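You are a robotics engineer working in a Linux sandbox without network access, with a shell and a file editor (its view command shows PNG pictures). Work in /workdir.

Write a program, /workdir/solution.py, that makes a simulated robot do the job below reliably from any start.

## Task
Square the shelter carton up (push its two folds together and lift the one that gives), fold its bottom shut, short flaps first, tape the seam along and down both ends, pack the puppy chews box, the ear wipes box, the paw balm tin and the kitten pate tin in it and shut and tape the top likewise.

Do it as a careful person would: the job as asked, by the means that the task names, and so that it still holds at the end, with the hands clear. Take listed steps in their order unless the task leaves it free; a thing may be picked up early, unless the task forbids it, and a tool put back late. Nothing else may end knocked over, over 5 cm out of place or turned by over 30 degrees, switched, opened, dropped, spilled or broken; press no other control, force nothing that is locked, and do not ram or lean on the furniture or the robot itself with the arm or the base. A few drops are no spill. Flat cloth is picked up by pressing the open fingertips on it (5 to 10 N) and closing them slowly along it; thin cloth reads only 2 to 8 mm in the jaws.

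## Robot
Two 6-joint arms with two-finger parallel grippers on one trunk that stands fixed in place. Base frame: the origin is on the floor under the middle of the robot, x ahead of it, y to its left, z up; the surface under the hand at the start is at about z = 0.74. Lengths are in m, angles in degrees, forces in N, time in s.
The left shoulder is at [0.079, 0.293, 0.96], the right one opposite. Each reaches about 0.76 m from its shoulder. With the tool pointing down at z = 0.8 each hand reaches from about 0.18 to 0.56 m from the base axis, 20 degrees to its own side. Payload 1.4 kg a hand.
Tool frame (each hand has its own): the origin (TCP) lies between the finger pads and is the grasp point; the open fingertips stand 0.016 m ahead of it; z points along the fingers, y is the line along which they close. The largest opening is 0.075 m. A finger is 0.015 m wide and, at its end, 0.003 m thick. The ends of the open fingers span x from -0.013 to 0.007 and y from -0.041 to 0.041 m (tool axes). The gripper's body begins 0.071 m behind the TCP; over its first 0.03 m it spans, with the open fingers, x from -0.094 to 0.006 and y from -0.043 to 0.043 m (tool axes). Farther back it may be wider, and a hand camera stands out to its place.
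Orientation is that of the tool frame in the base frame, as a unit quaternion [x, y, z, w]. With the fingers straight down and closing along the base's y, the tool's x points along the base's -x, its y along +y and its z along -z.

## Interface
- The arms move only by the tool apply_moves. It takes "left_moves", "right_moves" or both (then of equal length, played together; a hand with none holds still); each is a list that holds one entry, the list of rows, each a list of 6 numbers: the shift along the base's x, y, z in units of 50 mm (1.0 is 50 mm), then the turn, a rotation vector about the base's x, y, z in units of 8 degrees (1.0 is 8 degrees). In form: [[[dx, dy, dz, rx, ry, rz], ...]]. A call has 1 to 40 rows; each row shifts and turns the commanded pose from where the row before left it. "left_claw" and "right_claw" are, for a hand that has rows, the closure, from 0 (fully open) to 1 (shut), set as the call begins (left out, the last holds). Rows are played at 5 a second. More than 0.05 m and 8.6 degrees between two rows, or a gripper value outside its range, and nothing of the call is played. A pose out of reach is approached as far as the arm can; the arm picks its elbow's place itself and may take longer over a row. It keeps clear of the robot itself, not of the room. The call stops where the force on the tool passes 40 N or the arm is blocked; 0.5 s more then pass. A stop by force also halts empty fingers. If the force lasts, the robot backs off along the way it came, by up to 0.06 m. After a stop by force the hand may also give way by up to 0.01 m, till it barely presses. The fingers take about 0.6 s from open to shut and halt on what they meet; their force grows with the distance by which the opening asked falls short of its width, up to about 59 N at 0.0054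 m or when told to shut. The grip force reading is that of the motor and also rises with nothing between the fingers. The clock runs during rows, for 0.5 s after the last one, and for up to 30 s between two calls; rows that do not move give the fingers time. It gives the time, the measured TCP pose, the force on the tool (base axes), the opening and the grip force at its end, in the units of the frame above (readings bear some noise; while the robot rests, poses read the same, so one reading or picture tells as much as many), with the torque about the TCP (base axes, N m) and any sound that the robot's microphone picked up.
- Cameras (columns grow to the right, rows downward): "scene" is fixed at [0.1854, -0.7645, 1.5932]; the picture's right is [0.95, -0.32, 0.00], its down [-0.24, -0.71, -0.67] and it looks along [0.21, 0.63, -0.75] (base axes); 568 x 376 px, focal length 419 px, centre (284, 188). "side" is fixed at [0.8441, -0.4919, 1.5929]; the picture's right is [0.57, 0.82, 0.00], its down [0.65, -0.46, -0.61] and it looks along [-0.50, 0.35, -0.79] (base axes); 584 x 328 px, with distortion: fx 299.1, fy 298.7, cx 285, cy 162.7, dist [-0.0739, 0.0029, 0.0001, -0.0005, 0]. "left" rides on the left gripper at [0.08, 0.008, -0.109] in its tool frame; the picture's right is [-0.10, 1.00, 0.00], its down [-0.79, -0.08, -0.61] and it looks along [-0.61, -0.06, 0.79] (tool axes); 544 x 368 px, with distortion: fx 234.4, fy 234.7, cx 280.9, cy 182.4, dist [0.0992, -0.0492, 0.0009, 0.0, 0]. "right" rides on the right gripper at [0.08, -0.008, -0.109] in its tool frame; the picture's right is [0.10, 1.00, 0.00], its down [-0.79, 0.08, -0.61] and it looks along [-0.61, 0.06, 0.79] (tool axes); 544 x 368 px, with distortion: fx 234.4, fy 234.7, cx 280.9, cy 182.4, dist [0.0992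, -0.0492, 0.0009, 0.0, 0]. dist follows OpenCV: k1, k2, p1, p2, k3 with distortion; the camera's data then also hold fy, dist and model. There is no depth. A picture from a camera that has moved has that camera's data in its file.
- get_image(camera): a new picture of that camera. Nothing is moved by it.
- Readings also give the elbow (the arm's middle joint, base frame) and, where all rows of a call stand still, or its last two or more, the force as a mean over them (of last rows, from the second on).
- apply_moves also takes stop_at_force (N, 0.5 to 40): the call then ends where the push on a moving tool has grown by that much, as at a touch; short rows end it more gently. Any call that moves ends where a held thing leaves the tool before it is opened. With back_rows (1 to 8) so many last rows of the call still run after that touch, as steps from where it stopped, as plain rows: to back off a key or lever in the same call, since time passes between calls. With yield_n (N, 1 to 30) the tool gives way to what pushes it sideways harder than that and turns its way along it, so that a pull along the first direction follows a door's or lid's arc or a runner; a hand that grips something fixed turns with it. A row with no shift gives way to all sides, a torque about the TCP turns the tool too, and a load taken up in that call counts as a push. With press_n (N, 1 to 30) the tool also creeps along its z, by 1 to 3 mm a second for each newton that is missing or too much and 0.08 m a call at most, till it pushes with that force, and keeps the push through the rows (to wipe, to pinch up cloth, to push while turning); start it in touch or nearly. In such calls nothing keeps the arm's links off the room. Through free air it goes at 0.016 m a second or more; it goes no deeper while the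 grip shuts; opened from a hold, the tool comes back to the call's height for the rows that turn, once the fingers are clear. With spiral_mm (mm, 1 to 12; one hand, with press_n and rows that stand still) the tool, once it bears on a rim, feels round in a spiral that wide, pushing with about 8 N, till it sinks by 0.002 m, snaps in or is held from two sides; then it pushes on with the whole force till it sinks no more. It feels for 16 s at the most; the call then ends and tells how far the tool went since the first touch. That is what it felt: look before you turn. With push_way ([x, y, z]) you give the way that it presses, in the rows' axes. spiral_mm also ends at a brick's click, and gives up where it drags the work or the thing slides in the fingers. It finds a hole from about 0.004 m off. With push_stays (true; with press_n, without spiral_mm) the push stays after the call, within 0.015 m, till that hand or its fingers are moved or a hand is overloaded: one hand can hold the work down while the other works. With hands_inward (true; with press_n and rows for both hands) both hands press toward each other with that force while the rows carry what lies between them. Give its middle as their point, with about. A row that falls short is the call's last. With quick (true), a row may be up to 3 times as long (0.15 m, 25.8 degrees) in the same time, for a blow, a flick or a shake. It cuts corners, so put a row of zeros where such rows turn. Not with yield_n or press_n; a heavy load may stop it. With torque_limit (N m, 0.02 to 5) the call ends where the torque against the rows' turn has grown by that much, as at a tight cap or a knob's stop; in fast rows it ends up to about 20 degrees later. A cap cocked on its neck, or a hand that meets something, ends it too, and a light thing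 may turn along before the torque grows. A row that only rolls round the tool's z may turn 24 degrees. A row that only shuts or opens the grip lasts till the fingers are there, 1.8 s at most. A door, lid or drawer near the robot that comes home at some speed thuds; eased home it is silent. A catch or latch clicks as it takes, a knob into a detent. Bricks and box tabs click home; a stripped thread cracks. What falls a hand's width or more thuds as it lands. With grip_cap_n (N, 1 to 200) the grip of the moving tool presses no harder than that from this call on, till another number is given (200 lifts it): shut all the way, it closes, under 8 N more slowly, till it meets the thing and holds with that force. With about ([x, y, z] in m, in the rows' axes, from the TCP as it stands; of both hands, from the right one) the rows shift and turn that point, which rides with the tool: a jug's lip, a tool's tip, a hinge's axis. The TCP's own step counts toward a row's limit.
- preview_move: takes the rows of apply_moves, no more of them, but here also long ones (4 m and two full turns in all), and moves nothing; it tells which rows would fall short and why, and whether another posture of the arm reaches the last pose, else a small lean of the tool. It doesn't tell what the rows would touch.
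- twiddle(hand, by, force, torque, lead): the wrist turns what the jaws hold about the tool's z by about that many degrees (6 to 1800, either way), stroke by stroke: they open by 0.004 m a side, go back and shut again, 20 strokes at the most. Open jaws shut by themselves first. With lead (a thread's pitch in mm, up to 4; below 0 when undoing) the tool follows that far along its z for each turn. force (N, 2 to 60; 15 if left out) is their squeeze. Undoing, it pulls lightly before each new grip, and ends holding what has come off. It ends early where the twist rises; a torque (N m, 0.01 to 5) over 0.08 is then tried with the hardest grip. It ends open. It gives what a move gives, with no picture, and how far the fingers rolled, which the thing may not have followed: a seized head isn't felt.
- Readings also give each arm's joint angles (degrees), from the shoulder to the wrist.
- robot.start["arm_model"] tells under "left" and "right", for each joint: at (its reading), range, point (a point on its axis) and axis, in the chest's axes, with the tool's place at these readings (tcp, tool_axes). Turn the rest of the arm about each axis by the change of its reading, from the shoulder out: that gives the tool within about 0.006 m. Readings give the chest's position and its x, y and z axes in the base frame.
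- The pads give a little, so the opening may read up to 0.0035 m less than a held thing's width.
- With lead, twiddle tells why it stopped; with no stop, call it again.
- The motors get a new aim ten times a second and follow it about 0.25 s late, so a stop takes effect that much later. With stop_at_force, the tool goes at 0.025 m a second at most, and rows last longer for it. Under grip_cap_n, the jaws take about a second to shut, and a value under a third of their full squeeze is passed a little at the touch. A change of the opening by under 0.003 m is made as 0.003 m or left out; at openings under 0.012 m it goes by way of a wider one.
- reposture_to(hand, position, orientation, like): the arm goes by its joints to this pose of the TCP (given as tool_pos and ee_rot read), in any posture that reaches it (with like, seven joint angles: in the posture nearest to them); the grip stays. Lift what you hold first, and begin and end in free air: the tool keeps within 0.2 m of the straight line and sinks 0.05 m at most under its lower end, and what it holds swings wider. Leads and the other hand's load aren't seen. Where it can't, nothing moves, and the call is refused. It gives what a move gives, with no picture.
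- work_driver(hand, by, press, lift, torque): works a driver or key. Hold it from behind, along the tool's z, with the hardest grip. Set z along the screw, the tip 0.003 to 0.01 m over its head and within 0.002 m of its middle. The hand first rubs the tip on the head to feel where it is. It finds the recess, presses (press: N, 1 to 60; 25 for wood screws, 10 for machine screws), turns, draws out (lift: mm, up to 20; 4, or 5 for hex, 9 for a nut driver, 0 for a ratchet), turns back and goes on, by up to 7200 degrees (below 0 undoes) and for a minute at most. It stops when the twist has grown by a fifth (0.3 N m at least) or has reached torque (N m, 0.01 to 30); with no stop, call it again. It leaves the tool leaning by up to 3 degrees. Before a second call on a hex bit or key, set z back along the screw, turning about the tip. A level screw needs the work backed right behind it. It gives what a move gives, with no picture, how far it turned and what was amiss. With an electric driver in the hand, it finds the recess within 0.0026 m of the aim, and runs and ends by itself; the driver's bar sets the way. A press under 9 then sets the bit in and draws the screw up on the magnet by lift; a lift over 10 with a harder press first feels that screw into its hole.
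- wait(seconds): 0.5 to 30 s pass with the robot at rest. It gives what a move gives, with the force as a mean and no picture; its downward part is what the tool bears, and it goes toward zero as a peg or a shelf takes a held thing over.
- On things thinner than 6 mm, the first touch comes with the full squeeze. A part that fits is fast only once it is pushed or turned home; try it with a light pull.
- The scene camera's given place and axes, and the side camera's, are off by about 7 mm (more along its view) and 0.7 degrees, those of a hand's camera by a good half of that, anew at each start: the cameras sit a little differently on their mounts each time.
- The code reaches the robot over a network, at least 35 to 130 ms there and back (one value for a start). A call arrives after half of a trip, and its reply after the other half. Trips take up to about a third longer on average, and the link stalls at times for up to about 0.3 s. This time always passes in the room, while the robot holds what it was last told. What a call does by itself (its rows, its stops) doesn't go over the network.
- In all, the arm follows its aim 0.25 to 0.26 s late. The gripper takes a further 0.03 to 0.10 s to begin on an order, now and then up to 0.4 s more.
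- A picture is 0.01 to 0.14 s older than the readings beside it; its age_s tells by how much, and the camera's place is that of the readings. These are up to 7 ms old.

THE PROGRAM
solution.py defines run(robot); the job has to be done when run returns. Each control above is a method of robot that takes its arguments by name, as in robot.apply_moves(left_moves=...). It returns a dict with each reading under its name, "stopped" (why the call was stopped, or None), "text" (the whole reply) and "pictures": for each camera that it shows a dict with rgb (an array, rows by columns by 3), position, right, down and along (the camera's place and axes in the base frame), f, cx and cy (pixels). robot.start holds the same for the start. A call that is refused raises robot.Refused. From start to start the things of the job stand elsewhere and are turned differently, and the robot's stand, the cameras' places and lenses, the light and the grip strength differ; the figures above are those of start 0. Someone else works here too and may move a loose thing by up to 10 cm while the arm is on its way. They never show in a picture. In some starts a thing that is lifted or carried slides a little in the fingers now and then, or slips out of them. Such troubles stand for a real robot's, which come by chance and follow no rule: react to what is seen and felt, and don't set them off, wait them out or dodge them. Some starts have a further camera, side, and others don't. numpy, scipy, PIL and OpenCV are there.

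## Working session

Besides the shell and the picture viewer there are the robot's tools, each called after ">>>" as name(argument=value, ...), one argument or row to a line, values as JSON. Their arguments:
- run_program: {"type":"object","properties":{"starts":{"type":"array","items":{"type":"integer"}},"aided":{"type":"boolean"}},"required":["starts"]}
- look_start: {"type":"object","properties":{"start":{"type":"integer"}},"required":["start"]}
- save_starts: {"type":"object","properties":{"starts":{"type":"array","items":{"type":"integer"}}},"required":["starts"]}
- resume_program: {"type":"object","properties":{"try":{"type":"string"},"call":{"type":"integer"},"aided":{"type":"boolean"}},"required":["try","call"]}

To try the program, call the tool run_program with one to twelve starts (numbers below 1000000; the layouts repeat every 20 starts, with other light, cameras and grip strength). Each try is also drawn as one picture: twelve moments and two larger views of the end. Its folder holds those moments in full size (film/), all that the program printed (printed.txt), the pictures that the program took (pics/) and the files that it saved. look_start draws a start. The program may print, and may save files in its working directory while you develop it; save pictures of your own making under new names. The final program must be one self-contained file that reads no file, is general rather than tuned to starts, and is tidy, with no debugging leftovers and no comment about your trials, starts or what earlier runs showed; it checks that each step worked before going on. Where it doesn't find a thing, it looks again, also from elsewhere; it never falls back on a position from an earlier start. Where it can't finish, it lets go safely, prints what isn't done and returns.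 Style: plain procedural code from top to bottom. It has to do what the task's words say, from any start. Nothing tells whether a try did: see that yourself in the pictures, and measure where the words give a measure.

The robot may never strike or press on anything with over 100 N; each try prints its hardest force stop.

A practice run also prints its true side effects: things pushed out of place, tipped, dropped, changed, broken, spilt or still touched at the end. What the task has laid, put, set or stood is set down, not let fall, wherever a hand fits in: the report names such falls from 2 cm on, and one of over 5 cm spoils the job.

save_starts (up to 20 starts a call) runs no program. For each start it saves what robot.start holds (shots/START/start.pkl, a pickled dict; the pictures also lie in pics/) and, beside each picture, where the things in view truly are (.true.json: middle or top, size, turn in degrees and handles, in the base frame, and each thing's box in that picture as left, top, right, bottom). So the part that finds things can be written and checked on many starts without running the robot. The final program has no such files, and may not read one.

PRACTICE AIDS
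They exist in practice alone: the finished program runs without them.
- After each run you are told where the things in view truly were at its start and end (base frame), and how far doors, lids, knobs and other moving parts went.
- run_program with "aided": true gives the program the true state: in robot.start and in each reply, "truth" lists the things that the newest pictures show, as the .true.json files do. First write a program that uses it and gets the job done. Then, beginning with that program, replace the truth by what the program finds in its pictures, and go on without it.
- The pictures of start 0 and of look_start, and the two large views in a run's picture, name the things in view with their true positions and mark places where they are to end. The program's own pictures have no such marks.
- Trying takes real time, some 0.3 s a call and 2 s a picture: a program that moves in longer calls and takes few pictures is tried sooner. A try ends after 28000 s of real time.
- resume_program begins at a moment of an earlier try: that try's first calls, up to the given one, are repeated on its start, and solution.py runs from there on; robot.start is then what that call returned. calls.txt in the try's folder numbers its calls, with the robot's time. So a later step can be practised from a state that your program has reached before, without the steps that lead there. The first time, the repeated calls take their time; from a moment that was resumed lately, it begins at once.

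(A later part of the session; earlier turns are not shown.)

```bash
cd /workdir && cat dev/lib0.py dev/kin.py dev/lib1.py dev/vis.py; cat mk.sh mkr.sh
```

```text
import time
import numpy as np
import cv2
from scipy.spatial.transform import Rotation as Rot

np.set_printoptions(precision=4, suppress=True, linewidth=200)
S = {}
DOWN = np.array([[-1.0, 0, 0], [0, 1, 0], [0, 0, -1]])


import math
def rx(a): c, s = math.cos(math.radians(a)), math.sin(math.radians(a)); return np.array([[1, 0, 0], [0, c, -s], [0, s, c]])
def ry(a): c, s = math.cos(math.radians(a)), math.sin(math.radians(a)); return np.array([[c, 0, s], [0, 1, 0], [-s, 0, c]])
def rz(a): c, s = math.cos(math.radians(a)), math.sin(math.radians(a)); return np.array([[c, -s, 0], [s, c, 0], [0, 0, 1]])
def unit(v): v = np.asarray(v, float); return v / np.linalg.norm(v)


def frame(z, x):
    z = unit(z); x = np.asarray(x, float); x = unit(x - z * (x @ z))
    return np.column_stack([x, np.cross(z, x), z])


def pose(h, r=None):
    r = r or S['last']
    return np.array(r[h + '_tool_pos']), Rot.from_quat(r[h + '_ee_rot']).as_matrix()


def begin(robot):
    S['robot'] = robot; S['last'] = robot.start
    S['cmd'] = {h: pose(h) for h in ('left', 'right')}
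    if 'RESUME' in globals(): S['cmd'] = {h: (np.array(p), np.array(R)) for h, (p, R) in RESUME.items()}
    S['n'] = 0; S['tr'] = {}; keep_truth(robot.start)


def fm(v): return ','.join(f'{x:.0f}' if abs(x) > 0.5 else '0' for x in v)


def log(*a):
    with open('log.txt', 'a') as f: print(*a, file=f)


def brief(tag='', hands=('left', 'right')):
    r = S['last']
    out = f"[{S['n']}] t={r['clock']:.1f} {tag} {(r['stopped'] or '')[:75]}"
    for h in hands:
        p, R = pose(h); pc, Rc = S['cmd'][h]
        out += f" | {h[0]} {fm(p*1000)} e={fm((p-pc)*1000)} a={fm(np.degrees(Rot.from_matrix(R@Rc.T).as_rotvec()))} F={fm(r[h+'_contact_force'])} w={r[h+'_gripper_width']*1000:.1f} m={margin(h,p,R):.0f}"
    log(out + extra())
    import pickle
    with open('trace.pkl', 'ab') as f: pickle.dump(dict(n=S['n'], tag=tag, cmd=dict(S['cmd']), r={k: v for k, v in r.items() if k not in ('pictures', 'text')}), f)


def path_rows(start, pts, step, turn):
    p0, R0 = start; segs = []
    for p, R in pts:
        p = p0 if p is None else np.asarray(p, float); R = R0 if R is None else R
        rv = Rot.from_matrix(R @ R0.T).as_rotvec()
        n = max(1, int(np.ceil(max(np.linalg.norm(p - p0) / step, np.degrees(np.linalg.norm(rv)) / turn) - 1e-9)))
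        segs.append((p - p0, rv, n)); p0, R0 = p, R
    return segs, (p0, R0)


def move(left=None, right=None, step=0.03, turn=7.0, hold=0, lc=None, rc=None, tag='', **kw):
    want = {h: v for h, v in (('left', left), ('right', right)) if v is not None}
    segs = {}; ends = {}
    for h, pts in want.items():
        segs[h], ends[h] = path_rows(S['cmd'][h], pts, step, turn)
    rows = {h: [] for h in want}
    for i in range(max(len(s) for s in segs.values())):
        n = max(s[i][2] for s in segs.values() if i < len(s))
        for h, s in segs.items():
            row = [0.0] * 6 if i >= len(s) else list(s[i][0] / n / 0.05) + list(np.degrees(s[i][1]) / n / 8)
            rows[h] += [[float(v) for v in row]] * n
    for h in rows: rows[h] += [[0.0] * 6] * hold
    for h in rows:
        p, R = S['cmd'][h]
        for row in rows[h]:
            p = p + np.array(row[:3]) * 0.05; R = Rot.from_rotvec(np.radians(row[3:]) * 8).as_matrix() @ R
            if margin(h, p, R) < 0.5: raise RuntimeError(f'{tag} {h} unreachable {p} {ik(h,p,R)}')
    total = len(next(iter(rows.values())))
    for k in range(0, total, 40):
        args = dict(kw)
        for h in rows: args[h + '_moves'] = [rows[h][k:k + 40]]
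        if lc is not None: args['left_claw'] = lc
        if rc is not None: args['right_claw'] = rc
        S['last'] = S['robot'].apply_moves(**args); S['n'] += 1
        short = any('out of reach' in k for k in S['last'])
        if S['last']['stopped'] or short: break
    for h in want: S['cmd'][h] = pose(h) if S['last']['stopped'] or short else ends[h]
    brief(tag, list(want))
    return S['last']


def shot(*cams):
    out = []
    for c in cams:
        r = S['robot'].get_image(camera=c); S['n'] += 1; pic = r['pictures'][c]; out.append(pic); keep_truth(r)
        cv2.imwrite(f"s{S['n']:03d}_{c}.png", pic['rgb'][..., ::-1])
        import pickle; pickle.dump(dict(pic={k: v for k, v in pic.items() if k != 'rgb'}, truth=r.get('truth'), last={k: v for k, v in S['last'].items() if k != 'pictures'}), open(f"s{S['n']:03d}_{c}.pkl", 'wb'))
    return out

SIDE = {'left': 1.0, 'right': -1.0}
Q_LO = np.array([-148.0, -88, 2, -88, 2, -118])
Q_HI = np.array([173.0, 118, 175, 88, 178, 118])
UPPER, FORE, FORE_UP, WRIST, HAND, CRANK = 0.264, 0.245, 0.06, 0.0739, 0.1664, 0.044


def fk(h, q):
    s = SIDE[h]
    R = rz(-s * q[0]); p = np.array([0.06, 0.3 * s, 0.96]) + R @ [0.02, 0, 0]
    pts = [p]
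    R = R @ ry(q[1]); p = p + R @ [0, 0, UPPER]; pts.append(p)
    R = R @ ry(q[2]); p = p + R @ [-FORE_UP, 0, FORE]; pts.append(p)
    R = R @ ry(q[3]); p = p + R @ [0, 0, WRIST]; pts.append(p)
    R = R @ rx(-s * (q[4] - 90)) @ rz(-s * q[5])
    return p + R @ [CRANK, 0, HAND], R, pts


def ik(h, p, R):
    """Joint angles (degrees) of a tool pose, or None if it is beyond the arm's length."""
    s = SIDE[h]
    w = np.asarray(p) - R @ [CRANK, 0, HAND] - [0.06, 0.3 * s, 0.96]
    az = np.degrees(np.arctan2(w[1], w[0]))
    Rl = rz(-az) @ R; z = Rl[:, 2]
    pitch = np.degrees(np.arctan2(z[0], z[2]))
    if pitch < -30: pitch += 360
    Rw = ry(-pitch) @ Rl
    side = np.degrees(np.arctan2(-Rw[1, 2], Rw[2, 2]))
    Rr = rx(-side) @ Rw
    roll = np.degrees(np.arctan2(Rr[1, 0], Rr[0, 0]))
    a = np.hypot(w[0], w[1]) - 0.02 - WRIST * np.sin(np.radians(pitch))
    b = w[2] - WRIST * np.cos(np.radians(pitch))
    fore = np.hypot(FORE, FORE_UP)
    c = (a * a + b * b - UPPER ** 2 - fore ** 2) / (2 * UPPER * fore)
    if abs(c) > 1: return None
    e = np.arccos(c)
    q2 = np.degrees(np.arctan2(a, b) - np.arctan2(fore * np.sin(e), UPPER + fore * np.cos(e)))
    q3 = np.degrees(e + np.arctan2(FORE_UP, FORE))
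    return np.array([-s * az, q2, q3, pitch - q2 - q3, 90 - s * side, -s * roll])


def margin(h, p, R):
    """Degrees left to the nearest joint limit (negative if the pose cannot be taken)."""
    q = ik(h, p, R)
    if q is None: return -99.0
    return float(min((q - Q_LO).min(), (Q_HI - q).min(), q[2] - 25))


STIFF = np.array([330.0, 330, 400, 13.7, 13.5, 11])


def jacobian(h, q):
    p0, R0, _ = fk(h, q); J = np.zeros((6, 6))
    for i in range(6):
        p, R, _ = fk(h, q + np.eye(6)[i] * 0.01)
        J[:, i] = np.r_[p - p0, Rot.from_matrix(R @ R0.T).as_rotvec()] / np.radians(0.01)
    return J


def loaded(h, p, R, force, at=None, more=()):
    """The pose to command so that the soft arm stands at (p, R) while it exerts force at the point at."""
    q = ik(h, p, R); wrench = np.zeros(6)
    if q is None: raise RuntimeError(f'{h} unreachable {p}')
    for f, a in [(force, at), *more]:
        wrench += np.r_[f, np.cross(R[:, 2] * 0.016 if a is None else a - p, f)]
    return fk(h, q + np.degrees(jacobian(h, q).T @ wrench / STIFF))[:2]

def view_pose(target, yaw, tilt, dist, off=20, roll=0):
    """tool pose whose camera sees target at 'off' degrees from the tool's z"""
    R = rz(yaw) @ rx(roll) @ ry(-tilt) @ DOWN
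    d = R @ [-np.sin(np.radians(off)), 0, np.cos(np.radians(off))]
    cam = np.asarray(target) - d * dist
    return cam - R @ [0.08, 0, -0.109], R


def keep_truth(r):
    tr = {t['name'].replace('shelter carton ', ''): t for t in r.get('truth') or []}
    S['tr'].update(tr)
    for n in ('left wall', 'right wall', 'back wall'):
        if n in tr: S['th'] = tr[n]['now'] if n != 'back wall' else 180 - tr[n]['now']
    th = S.get('th', 2.0); e = V(cosd(th), 0, sind(th)); nr = V(sind(th), 0, -cosd(th)); A = []; B = []
    walls = {'front': (-0.075 * e, -Z, 0.0505), 'back': (0.075 * e, Z, 0.0505), 'right': (V(0.11, 0, 0), nr, 0.047), 'left': (V(-0.11, 0, 0), -nr, 0.047)}
    for w, (c, n, hh) in walls.items():
        t = tr.get('shelter carton' if w == 'front' else w + ' wall')
        if t: A.append(c + 0.00175 * n); B.append(t['centre'])
        for end, sg in (('top', 1), ('bottom', -1)):
            t = tr.get(f'{w} {end} flap')
            if t:
                a = t['now']; ax = V(0, sg, 0)
                A.append(c + hh * ax + 0.038 * (cosd(a) * ax - sind(a) * n) + 0.00175 * (cosd(a) * n + sind(a) * ax)); B.append(t['centre'])
    if len(A) >= 3:
        A = np.array(A); B = np.array(B)
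        if np.linalg.svd(A - A.mean(0))[1][1] > 0.03:
            R = Rot.align_vectors(B - B.mean(0), A - A.mean(0))[0].as_matrix()
            S['box'] = (B.mean(0) - R @ A.mean(0), R); S['fit'] = np.abs((A - A.mean(0)) @ R.T - (B - B.mean(0))).max(); S['boxn'] = S['n']


def extra():
    r = S['last']; keep_truth(r); out = ''
    for k in r:
        if k not in ('stopped', 'text', 'clock', 'truth', 'pictures') and not k.startswith(('left_', 'right_', 'chest', 'left joints', 'right joints', 'stopped')): out += f'\n    !! {k}: {r[k]}'
    tr = {t['name'].replace('shelter carton ', ''): t for t in r.get('truth') or []}
    if tr:
        out += '\n    ' + ' '.join(''.join(w[0] for w in n.split()[:2]) + f"={t['now']:.0f}" for n, t in sorted(tr.items()) if 'flap' in n and abs(t['now']) > 1.5)
        if S.get('boxn') == S['n']:
            c, R = S['box']; u = R[:, 0]; vv = R[:, 1]; f = np.cross(Z, u)
            out += f" th={S['th']:.1f} C {fm(c*1000)} y{np.degrees(np.arctan2(u[1],u[0])):.0f} p{np.degrees(np.arctan2(vv[2],vv@f)):.0f} r{np.degrees(np.arcsin(u[2])):.0f}"
        n = 'red tape gun'
        if n in tr: out += f" | gun {fm(np.array(tr[n]['centre'])*1000)} y{tr[n]['yaw']:.0f} {tr[n].get('tilt', '')}"
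    return out


def V(*a): return np.array(a, float)
Z = V(0, 0, 1)


def tip(p, R):
    """tool pose with the fingertips at p"""
    return np.asarray(p, float) - R[:, 2] * 0.016, R


def axis_turn(axis, deg): return Rot.from_rotvec(unit(axis) * np.radians(deg)).as_matrix()


def carton():
    c, R = S['box']; u = unit(R[:, 0] * [1, 1, 0]); C = c - 0.075 * cosd(S['th']) * u
    return V(C[0], C[1], 0.74), u, np.cross(Z, u)


def tand(a): return np.tan(np.radians(a))
def sind(a): return np.sin(np.radians(a))
def cosd(a): return np.cos(np.radians(a))


def settle(goals, tries=3, tol=0.0006, **kw):
    """servo the hands' read poses onto goals {h: (p, R)}"""
    for i in range(tries):
        cmd = {}
        for h, (p, R) in goals.items():
            pn, Rn = pose(h); e = p - pn
            if np.linalg.norm(e) > tol: cmd[h] = [(S['cmd'][h][0] + np.clip(e, -0.004, 0.004), R)]
        if not cmd: break
        move(**cmd, tag='servo', **kw)


def tipz(h):
    p, R = pose(h); return (p + R[:, 2] * 0.016)[2] - 0.74


def note(*a):
    with open('note.txt', 'a') as f: print(*a, file=f)


def gun():
    t = S['tr'].get('red tape gun', dict(centre=[0.456, -0.536, 0.769], yaw=9.0)); G = V(*t['centre']); a = np.radians(t['yaw'])
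    g1 = V(np.cos(a), np.sin(a), 0); return G, g1, np.cross(Z, g1)


def aim(cam, target, up, off=18):
    """tool pose whose camera stands at cam and sees target 'off' degrees from the tool's z; tool x toward up"""
    R = frame(np.asarray(target) - cam, up) @ ry(off)
    return np.asarray(cam) - R @ [0.08, 0, -0.109], R


def via_joints(h, p, R, start=None):
    """poses on the straight line in joint space to (p, R)"""
    q0, q1 = ik(h, *(start or S['cmd'][h])), ik(h, p, R)
    if q1 is None: raise RuntimeError(f'{h} unreachable {p}')
    n = max(1, int(np.ceil(np.abs(q1 - q0).max() / 12)))
    return [fk(h, q0 + (q1 - q0) * (i + 1) / n)[:2] for i in range(n)]


def best_aim(h, cam, target, zmin=0.8):
    d = unit(np.asarray(target) - cam); x0 = frame(d, V(1, 0.1, 0.2))[:, 0]
    c = [aim(cam, target, axis_turn(d, a) @ x0) for a in range(0, 360, 10)]
    return max(c, key=lambda e: margin(h, *e) - 1000 * max(0, zmin - e[0][2]))


def gun_axes(d, lean):
    g1 = -(Z * cosd(lean) + d * sind(lean)); g2 = Z * sind(lean) - d * cosd(lean)
    return np.column_stack([g1, g2, np.cross(g1, g2)])


def gun_tool(roller, d, lean, grip=-0.052, tilt=15):
    A = gun_axes(d, lean)
    return roller + A @ [grip - 0.1415, 0.0267, 0.001], A @ frame(V(tand(tilt), 0, -1), V(-1, 0, 0))


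def roller_at(grip=-0.052, tilt=15):
    p, R = pose('right'); A = R @ frame(V(tand(tilt), 0, -1), V(-1, 0, 0)).T
    return p - A @ [grip - 0.1415, 0.0267, 0.001]


def gun_cmd(roller, d, lean, force=(0, 0, 0), **kw):
    p, R = gun_tool(roller, d, lean, **kw); A = gun_axes(d, lean)
    return loaded('right', p, R, np.asarray(force, float), roller, [(3.6 * Z, roller + A @ [-0.125, 0.04, 0])])


def clamp_tool(h, centre, u, psi, gap, beta=55, flip=1):
    """open hand whose two fingertips stand gap off the short wall of a carton with this centre"""
    n = u * SIDE[h]; v = np.cross(Z, u); r = sind(psi) * v + cosd(psi) * Z
    R = frame(r * cosd(beta) + n * sind(beta), -n * flip)
    return tip(centre - n * (0.1135 + gap + cosd(beta) * (0.013 if flip > 0 else 0.007)), R)


def best_clamp(h, u, path, psis=range(92, 136, 4)):
    """(beta, flip, psi) that keeps the arm farthest from its limits along path [(centre, angle, gap)]"""
    options = [(b, 1, p) for b in (52, 60, 68) for p in psis] + [(b, -1, p) for b in (32, 42, 52) for p in psis]
    score = lambda o: min(margin(h, *clamp_tool(h, c, u, o[2] + a, gap, o[0], o[1])) for c, a, gap in path)
    best = max(options, key=score); note(h, best, round(score(best), 1))
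    return best


def pad_tool(h, point, u, psi, beta=35):
    """shut hand whose fingertip's long edge lies on a short wall at point"""
    n = u * SIDE[h]; v = np.cross(Z, u); r = sind(psi) * v + cosd(psi) * Z
    return tip(point - n * 0.003 * cosd(beta), frame(r * cosd(beta) + n * sind(beta), cosd(psi) * v - sind(psi) * Z))

def project(pic, P):
    """Pixel coordinates of base-frame points in a picture."""
    d = np.asarray(P, float) - pic['position']
    depth = np.maximum(d @ pic['along'], 1e-3)
    x, y = (d @ pic['right']) / depth, (d @ pic['down']) / depth
    if 'dist' in pic:
        k1, k2, p1, p2, k3 = pic['dist']
        r2 = np.minimum(x * x + y * y, 2.4)
        g = 1 + k1 * r2 + k2 * r2 ** 2 + k3 * r2 ** 3
        x, y = x * g + 2 * p1 * x * y + p2 * (r2 + 2 * x * x), y * g + p1 * (r2 + 2 * y * y) + 2 * p2 * x * y
    return np.stack([pic['cx'] + pic['f'] * x, pic['cy'] + pic.get('fy', pic['f']) * y], -1)


def rays(pic, uv):
    """Base-frame directions of the lines of sight through pixels."""
    K = np.array([[pic['f'], 0, pic['cx']], [0, pic.get('fy', pic['f']), pic['cy']], [0, 0, 1]])
    n = cv2.undistortPointsIter(np.asarray(uv, float).reshape(-1, 1, 2), K, np.asarray(pic.get('dist', np.zeros(5)), float), None, None, (3, 30, 1e-7))[:, 0]
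    return n[:, :1] * pic['right'] + n[:, 1:] * pic['down'] + pic['along']


def on_plane(pic, uv, z):
    d = rays(pic, uv)
    return pic['position'] + d * ((z - pic['position'][2]) / d[:, 2:])
#!/bin/bash
cd /workdir; cat dev/lib0.py dev/kin.py dev/lib1.py "$@" > solution.py; python3 -m py_compile solution.py
#!/bin/bash
# mkr.sh RUNNUMBER N files... : build for a resume after the program's log entry N of that run
cd /workdir; d=$(ls -d runs/$1_*); n=$2; shift 2
cat dev/lib0.py dev/kin.py dev/lib1.py "$@" > solution.py
python3 - $d $n <<'P'
import sys,re
exec(open('/workdir/tmp/base.py').read())
d,n=sys.argv[1],int(sys.argv[2]); es=[e for e in trace(d) if e['n']<=n]; e=es[-1]
open('/workdir/solution.py','a').write('\nRESUME = '+repr({h:(p.tolist(),R.tolist()) for h,(p,R) in e['cmd'].items()})+'\n')
c=[l.split() for l in open(d+'/calls.txt') if re.match(r'\d+ ',l)]
print('resume',d[5:],'call',[l[0] for l in c if abs(float(l[1])-e['r']['clock'])<0.11 and l[3]=='apply_moves'])
P
python3 tmp/dry.py $d $n
```

```bash
cd /workdir && cat dev/sq.py dev/st.py dev/e18.py dev/e19.py dev/e20.py dev/gun.py dev/e21.py dev/e22.py
```

```text
def square():
    T = lambda side, fwd, x: frame(-Z + u * tand(side) + v * tand(fwd), x)
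    tl, tr, zr = 38, 30, 0.0065
    C, u, v = carton(); C = C + 0.02 * v
    L = C - 0.11 * u; H = C + 0.11 * u; F = C + 0.26 * u
    Rl = T(tl, 3, -v); Rr = T(-tr, 10, -v)
    move(left=[tip(L - 0.008 * u + 0.04 * Z, Rl)], right=[tip(F + 0.012 * u + 0.04 * Z, Rr)], lc=1, rc=1, tag='above')
    move(left=[tip(L - 0.008 * u - 0.003 * Z, Rl)], right=[tip(F + 0.012 * u - 0.003 * Z, Rr)], step=0.015, tag='down')
    z0l, z0 = tipz('left'), tipz('right')
    g = tip(F + 0.008 * u + (z0 + zr) * Z, Rr)
    pl = tip(L - 0.003 * u + z0l * Z, Rl)
    move(right=[g], left=[loaded('left', *pl, -3 * Z)], tag='raise'); settle({'right': g})
    for f, z in [(3, 0), (8, 0.0), (14, 0.015), (20, 0.025)]:
        pr = tip(F + 0.002 * u + (z0 + zr + z) * Z, Rr)
        move(left=[loaded('left', *pl, f * u - (2 + 0.1 * f) * Z)], right=[loaded('right', *pr, -f * u)], step=0.006, tag=f'in {f} {z}')
    ls, rs = [], []
    for th, f in [(20, 15), (30, 12), (45, 9), (60, 7), (75, 6), (90, 6)]:
        Fp = H + 0.15 * (cosd(th) * u + sind(th) * Z) + 0.0035 * Z; d = unit(L - Fp)
        ls.append(loaded('left', *pl, f * u - (2 + 0.1 * f) * Z)); rs.append(loaded('right', *tip(Fp + 0.002 * u, Rr), f * d))
    move(left=ls, right=rs, step=0.008, tag='arc')
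    pr, Rr = pose('right'); pl, Rl = pose('left')
    Fp = pr + Rr[:, 2] * 0.016; Lp = pl + Rl[:, 2] * 0.016
    def go(a, f):
        Lq = Lp + 0.213 * ((1 - cosd(a)) * u + sind(a) * Z); d = unit(Fp - Lq)
        return loaded('left', *tip(Lq, Rl), f * d + 0.5 * Z), loaded('right', *tip(Fp, Rr), -f * d)
    w = [go(a, 6) for a in (8, 16, 25, 34, 39)]
    move(left=[e[0] for e in w], right=[e[1] for e in w], step=0.008, tag='over')
    w = [go(a, 5) for a in (34, 25, 16, 8, 0)]
    move(left=[e[0] for e in w], right=[e[1] for e in w], step=0.01, tag='back')
    move(left=[tip(Lp - 0.01 * u + 0.004 * Z, Rl)], right=[tip(Fp + 0.01 * u, Rr)], step=0.006, tag='ease')
    move(right=[tip(Fp + 0.06 * u - 0.01 * Z, Rr), tip(Fp + 0.12 * u, Rr)], step=0.015, tag='off')
    pl, Rl = pose('left')
    move(left=[(pl - 0.03 * u + 0.12 * Z, Rl)], tag='up')
    shot('scene')

def stand_up():
    c, Rb = S['box']; u = unit(Rb[:, 0] * [1, 1, 0]); v = np.cross(Z, u); c = V(c[0], c[1], 0.8185)
    at = lambda a, up=0.022: V(c[0], c[1], 0.74 + 0.1265 * sind(a) + 0.0785 * cosd(a) + up) + (V(0.37, -0.145, 0) - c * [1, 1, 0]) * a / 90
    psi = {'left': (115, 1.0), 'right': (108, 0.76)}
    def pad(h, point, a, beta=38):
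        p0, k = psi[h]; p, R = pad_tool(h, point, u, p0 + k * a, beta)
        return p, R @ rz(-SIDE[h] * (1 - k) * (a - 45) / sind(beta))
    def hands(c, a, gap, f=0):
        up = cosd(a) * Z + sind(a) * v
        return {h: loaded(h, *pad(h, c - SIDE[h] * (u * (0.1135 + gap) + 0.003 * up), a), f * SIDE[h] * u + (0.5 * Z if f else 0)) for h in SIDE}
    go = lambda way, **kw: move(**{h: [hands(*w)[h] for w in way] for h in SIDE}, **kw)
    a = hands(c + 0.04 * Z, 0, 0.03)
    move(**{h: via_joints(h, *a[h]) for h in SIDE}, lc=1, rc=1, tag='pre')
    go([(c, 0, 0.015)], tag='beside')
    go([(c, 0, 0), (c, 0, 0, 7)], step=0.006, tag='clamp')
    go([(c + 0.015 * Z, 0, 0, 7)] + [(at(a), a, 0, 7) for a in (10, 20, 30, 45, 60, 70, 80, 90)], step=0.015, turn=5, tag='turn')
    go([(at(90, 0.003), 90, 0, 7)], step=0.005, tag='down')
    go([(at(90, 0.003), 90, 0), (at(90, 0.003), 90, 0.03)], step=0.008, tag='open')
    shot('scene')


def standing():
    c, Rb = S['box']; u = unit(Rb[:, 0] * [1, 1, 0])
    return V(c[0], c[1], 0.74), u, np.cross(Z, u)


def flap_point(hinge, n, a, r, off=0.006):
    return hinge + r * (cosd(a) * Z + sind(a) * n) + off * (sind(a) * Z - cosd(a) * n)


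def short_flaps(top, amax=138):
    c, u, v = standing(); th = S['th']; m = sind(th) * u - cosd(th) * v
    def at(h, a, r=0.05, off=0.006, tau=35):
        n = m * SIDE[h]; R = frame(-Z * cosd(tau) + n * sind(tau) + v * (0.2 if h == 'left' else 0.1), -n)
        return tip(flap_point(c - SIDE[h] * 0.11 * u + (top - 0.003) * Z, n, a, r, off), R)
    move(**{h: via_joints(h, *at(h, 0, 0.05, 0.04)) for h in SIDE}, lc=1, rc=1, tag='pre')
    for seq in ((0, 15, 30, 45), (60, 75, 90), (105, 120), (amax,)):
        move(**{h: [at(h, a) for a in seq] for h in SIDE}, step=0.008, tag=f'short {seq[-1]}')
    shot('scene')
    move(**{h: [at(h, a) for a in (120, 100, 80, 60)] + [at(h, 20, 0.1)] for h in SIDE}, step=0.015, tag='back')
    shot('scene', 'left')

def run(robot):
    begin(robot)
    shot('scene')
    c, u, v = standing(); th = S['th']; m = sind(th) * u - cosd(th) * v
    def at(h, a, r=0.06, f=3.5, off=0.012):
        tau = np.interp(a, [0, 40], [52, 38])
        n = m * SIDE[h]; R = frame(-Z * cosd(tau) + n * sind(tau) + 0.15 * v, -n - 0.5 * v)
        P = flap_point(c - 0.015 * v - SIDE[h] * 0.11 * u + (0.177 - 0.003) * Z, n, a, r, 0.0035 + np.interp(a, [0, 60, 90], [0.007, 0.001, 0.002]) + (0.03 if f < 0 else 0))
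        return loaded(h, *tip(P, R), max(f, 0) * (cosd(a) * n - sind(a) * Z))
    move(**{h: via_joints(h, *at(h, 0, 0.06, -1)) for h in SIDE}, lc=1, rc=1, tag='pre')
    for seq in (((0, 0), (5, 1.5)), ((15, 3.5), (30, 3.5)), ((45, 3.5), (60, 3.5)), ((70, 3.5),), ((50, 0), (35, 0)), ((50, 0), (70, 3.5), (80, 3.5)), ((60, 0), (40, 0)), ((60, 0), (80, 3.5), (90, 3.5)), ((100, 3.5), (110, 3.5)), ((90, 0), (70, 0), (45, 0))):
        move(**{h: [at(h, a, 0.06, f) for a, f in seq] for h in SIDE}, step=0.007, tag=f'short {seq[-1][0]}')
        if S['th'] < 68: break
    shot('scene', 'left')

def run(robot):
    begin(robot)
    shot('scene')
    c, u, v = standing(); th = S['th']; m = sind(th) * u - cosd(th) * v
    def at(h, a, r=0.055, f=3.5):
        tau = np.interp(a, [0, 40, 110, 135, 165], [52, 38, 38, 30, 12])
        n = m * SIDE[h]; R = frame(-Z * cosd(tau) + n * sind(tau) + 0.15 * v, -n - 0.5 * v)
        P = flap_point(c - 0.012 * v - SIDE[h] * 0.11 * u + (0.177 - 0.003) * Z, n, a, r, 0.0035 + np.interp(a, [0, 60, 90, 150], [0.007, 0.001, 0.002, 0.006]))
        return loaded(h, *tip(P, R), max(f, 0) * (cosd(a) * n - sind(a) * Z))
    def go(*seq): move(**{h: [at(h, a, 0.055, f) for a, f in seq] for h in SIDE}, step=0.009, tag=f'short {seq[-1][0]}')
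    go((60, 0), (80, 2), (95, 3), (110, 3.5)); robot.wait(seconds=15); go((90, 0), (70, 0), (50, 0))
    go((70, 1), (90, 2), (110, 3), (125, 3.5), (135, 3.5)); go((110, 0), (90, 0), (70, 0), (55, 0))
    go((70, 1), (90, 2), (110, 3), (135, 3.5), (148, 4)); shot('scene'); go((160, 4)); shot('scene'); go((135, 0), (110, 0), (90, 0), (70, 0), (55, 0))
    robot.wait(seconds=5); go((50, 0))

def run(robot):
    begin(robot)
    shot('scene')
    c, u, v = standing(); top = 0.177
    def at(h, a, f=0, r=0.062, out=0):
        n = v * SIDE[h]; R = frame(-Z + SIDE[h] * u * tand(36) + v * 0.55, -v)
        P = flap_point(c - 0.075 * n + top * Z, n, a, r, 0.0035 + out + np.interp(a, [0, 60, 90], [0.014, 0.004, 0.001]))
        return loaded(h, *tip(P, R), f * (cosd(a) * n - sind(a) * Z))
    def go(*seq, **kw): move(**{h: [at(h, *e) for e in seq] for h in SIDE}, step=0.008, tag=f'long {seq[-1][0]}', **kw)
    move(**{h: [(pose(h)[0] - SIDE[h] * 0.06 * u + 0.05 * Z, None)] for h in SIDE}, tag='up')
    move(**{h: via_joints(h, *at(h, 0, 0, 0.1, 0.01)) for h in SIDE}, tag='over')
    go((0, 0, 0.062, 0.01), (0, 0))
    go((6, 2), (15, 5)); go((30, 6),); go((45, 6), (60, 6)); go((75, 6), (90, 6, 0.06))
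    shot('scene')
    go((70, 2), (50, 0), (35, 0), (20, 0, 0.1))
    shot('scene')
    move(right=[(pose('right')[0] + 0.15 * u, None)], tag='away')
    R = frame(-Z + u * tand(35), -u)
    hold = lambda z, f: loaded('left', *tip(c - 0.075 * u + (top + z) * Z, R), -f * Z)
    move(left=via_joints('left', *hold(0.085, 0)), lc=0.2, tag='hover')
    move(left=[hold(0.05, 0), hold(0.035, 6)], step=0.01, tag='press')
    move(left=[hold(0.02, 11)], step=0.005, lc=0.45, tag='press')
    move(left=[hold(0.0035, 13)], step=0.005, lc=0.6, tag='press')
    shot('scene', 'left')

GRIP = V(-0.052, -0.0173, 0.001); ROLL = V(0.033, 0.0085, 0); ROLLER = V(0.1415, -0.044, 0); TILT = 25


def gun_hand(G, A, flip=1):
    return G + A @ GRIP, A @ frame(V(tand(TILT), 0, -1), V(flip, 0, 0))


def gun_load(G, A, flip=1, force=(0, 0, 0)):
    return loaded('right', *gun_hand(G, A, flip), np.asarray(force, float), G + A @ ROLLER, [(3.6 * Z, G + A @ V(0.016, -0.004, 0))])


def take_gun(G, A, flip):
    p, R = gun_hand(G, A, flip)
    move(right=via_joints('right', p + 0.09 * Z, R), rc=0.2, tag='above')
    move(right=[(p, R)], tag='down')
    move(right=[(None, None)], hold=4, rc=1, tag='shut')


def put_gun(G, A, flip):
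    p, R = gun_hand(G, A, flip)
    move(right=[gun_load(G + 0.01 * Z, A, flip), (p, R)], step=0.01, tag='put')
    move(right=[(None, None)], hold=3, rc=0.2, tag='open')
    move(right=[(p + 0.09 * Z, R)], tag='leave')


def roller_cmd(P, d, lean, force=(0, 0, 0)):
    A = gun_axes(d, lean)
    return gun_load(P - A @ ROLLER, A, 1, force)


def roller_now():
    p, R = pose('right'); A = R @ frame(V(tand(TILT), 0, -1), V(1, 0, 0)).T
    return p + A @ (ROLLER - GRIP)


def roller_true():
    t = S['tr']['red tape gun']; G = V(*t['centre']); hd = unit(V(*t['handles'][0]) - G)
    p, R = pose('right'); A = R @ frame(V(tand(TILT), 0, -1), V(1, 0, 0)).T
    A = Rot.align_vectors([hd], [A @ unit(V(-0.093, -0.0173, 0))])[0].as_matrix() @ A
    return G + A @ ROLLER


def rlog(tag):
    c, u, v = standing(); B = np.array([u, v, Z]); o = c + 0.1805 * Z
    note(tag, 'read', fm(1000 * B @ (roller_now() - o)), 'true', fm(1000 * B @ (roller_true() - o)), 'F', fm(B @ S['last']['right_contact_force'] + 3.6 * Z), S['last'].get('heard', ''))

def run(robot):
    begin(robot)
    shot('scene')
    c, u, v = standing(); top = 0.177
    R = frame(-Z + u * tand(35), -u)
    hold = lambda z, f: loaded('left', *tip(c - 0.085 * u + (top + z) * Z, R), -f * Z)
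    move(left=via_joints('left', *hold(0.085, 0)), lc=0, tag='hover'); shot('left')
    move(left=[hold(0.05, 0), hold(0.033, 6)], step=0.01, tag='press')
    move(left=[hold(0.02, 11)], step=0.005, lc=0.25, tag='press')
    move(left=[hold(0.008, 13)], step=0.005, lc=0.5, tag='press')
    move(left=[hold(0.0035, 13)], step=0.005, lc=0.6, tag='press')
    shot('left')
    G, A = V(0.456, -0.536, 0.769), rz(9); A2 = rz(49); G2 = G + A @ ROLL - A2 @ ROLL
    take_gun(G, A, -1)
    move(right=[gun_load(G + 0.012 * Z, A, -1), gun_load(G2 + 0.012 * Z, A2, -1)], tag='swing'); put_gun(G2, A2, -1)
    take_gun(G2, A2, 1)
    move(right=[gun_load(G2 + 0.08 * Z, A2)], tag='lift'); shot('scene')
    c, u, v = standing()
    way = via_joints('right', *roller_cmd(c + 0.19 * u + 0.125 * Z, -u, -10))
    for p, R in way: note(fm(1000 * (p + R @ frame(V(tand(TILT), 0, -1), V(1, 0, 0)).T @ (ROLLER - GRIP))), ik('right', p, R).round())
    move(right=way, tag='ready')
    shot('scene', 'left', 'right', 'side'); note([t['name'] for t in S['last']['truth']])

def run(robot):
    begin(robot)
    shot('scene', 'side')
    c, u, v = standing(); top = 0.1805; r = 0.012; e = 0.1135
    def go(*seq, **kw):
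        move(right=[roller_cmd(c + a * u + (top + z) * Z, -u, lean, -fu * u - fz * Z) for a, z, lean, fu, fz in seq], step=kw.pop('step', 0.006), tag=str(seq[-1]), **kw); rlog(np.round(seq[-1], 3))
    go((e + r, -0.052, -5, 0, 0), (e + r, -0.052, -5, 7, 0), hold=2)
    go((e + r, -0.012, -5, 7, -1)); y0 = roller_now() @ u
    for z in np.arange(-0.009, 0.03, 0.003):
        go((e + r, z, -5, 6.5, -1))
        if roller_now() @ u < y0 - 0.014: break
    a = (roller_now() - c) @ u
    go((a, r, -3, 2.5, 7)); go((0.02, r, 5, 2, 7)); go((0.0, r, 5, 2, 7)); shot('scene')
    p, R = pose('left'); move(left=[(p + 0.003 * Z, R)], step=0.005, tag='ease'); move(left=[(p + 0.02 * Z, R)], step=0.005, tag='ease'); move(left=[(p + 0.06 * Z - 0.1 * u, R)], tag='leave')
    move(left=via_joints('left', *best_aim('left', c + 0.12 * v - 0.26 * u + 0.27 * Z, c - 0.08 * u + 0.17 * Z)), tag='watch'); shot('left')
    go((-0.05, r, 10, 2, 7)); go((-0.09, r, 15, 2, 7)); shot('scene', 'left')
```

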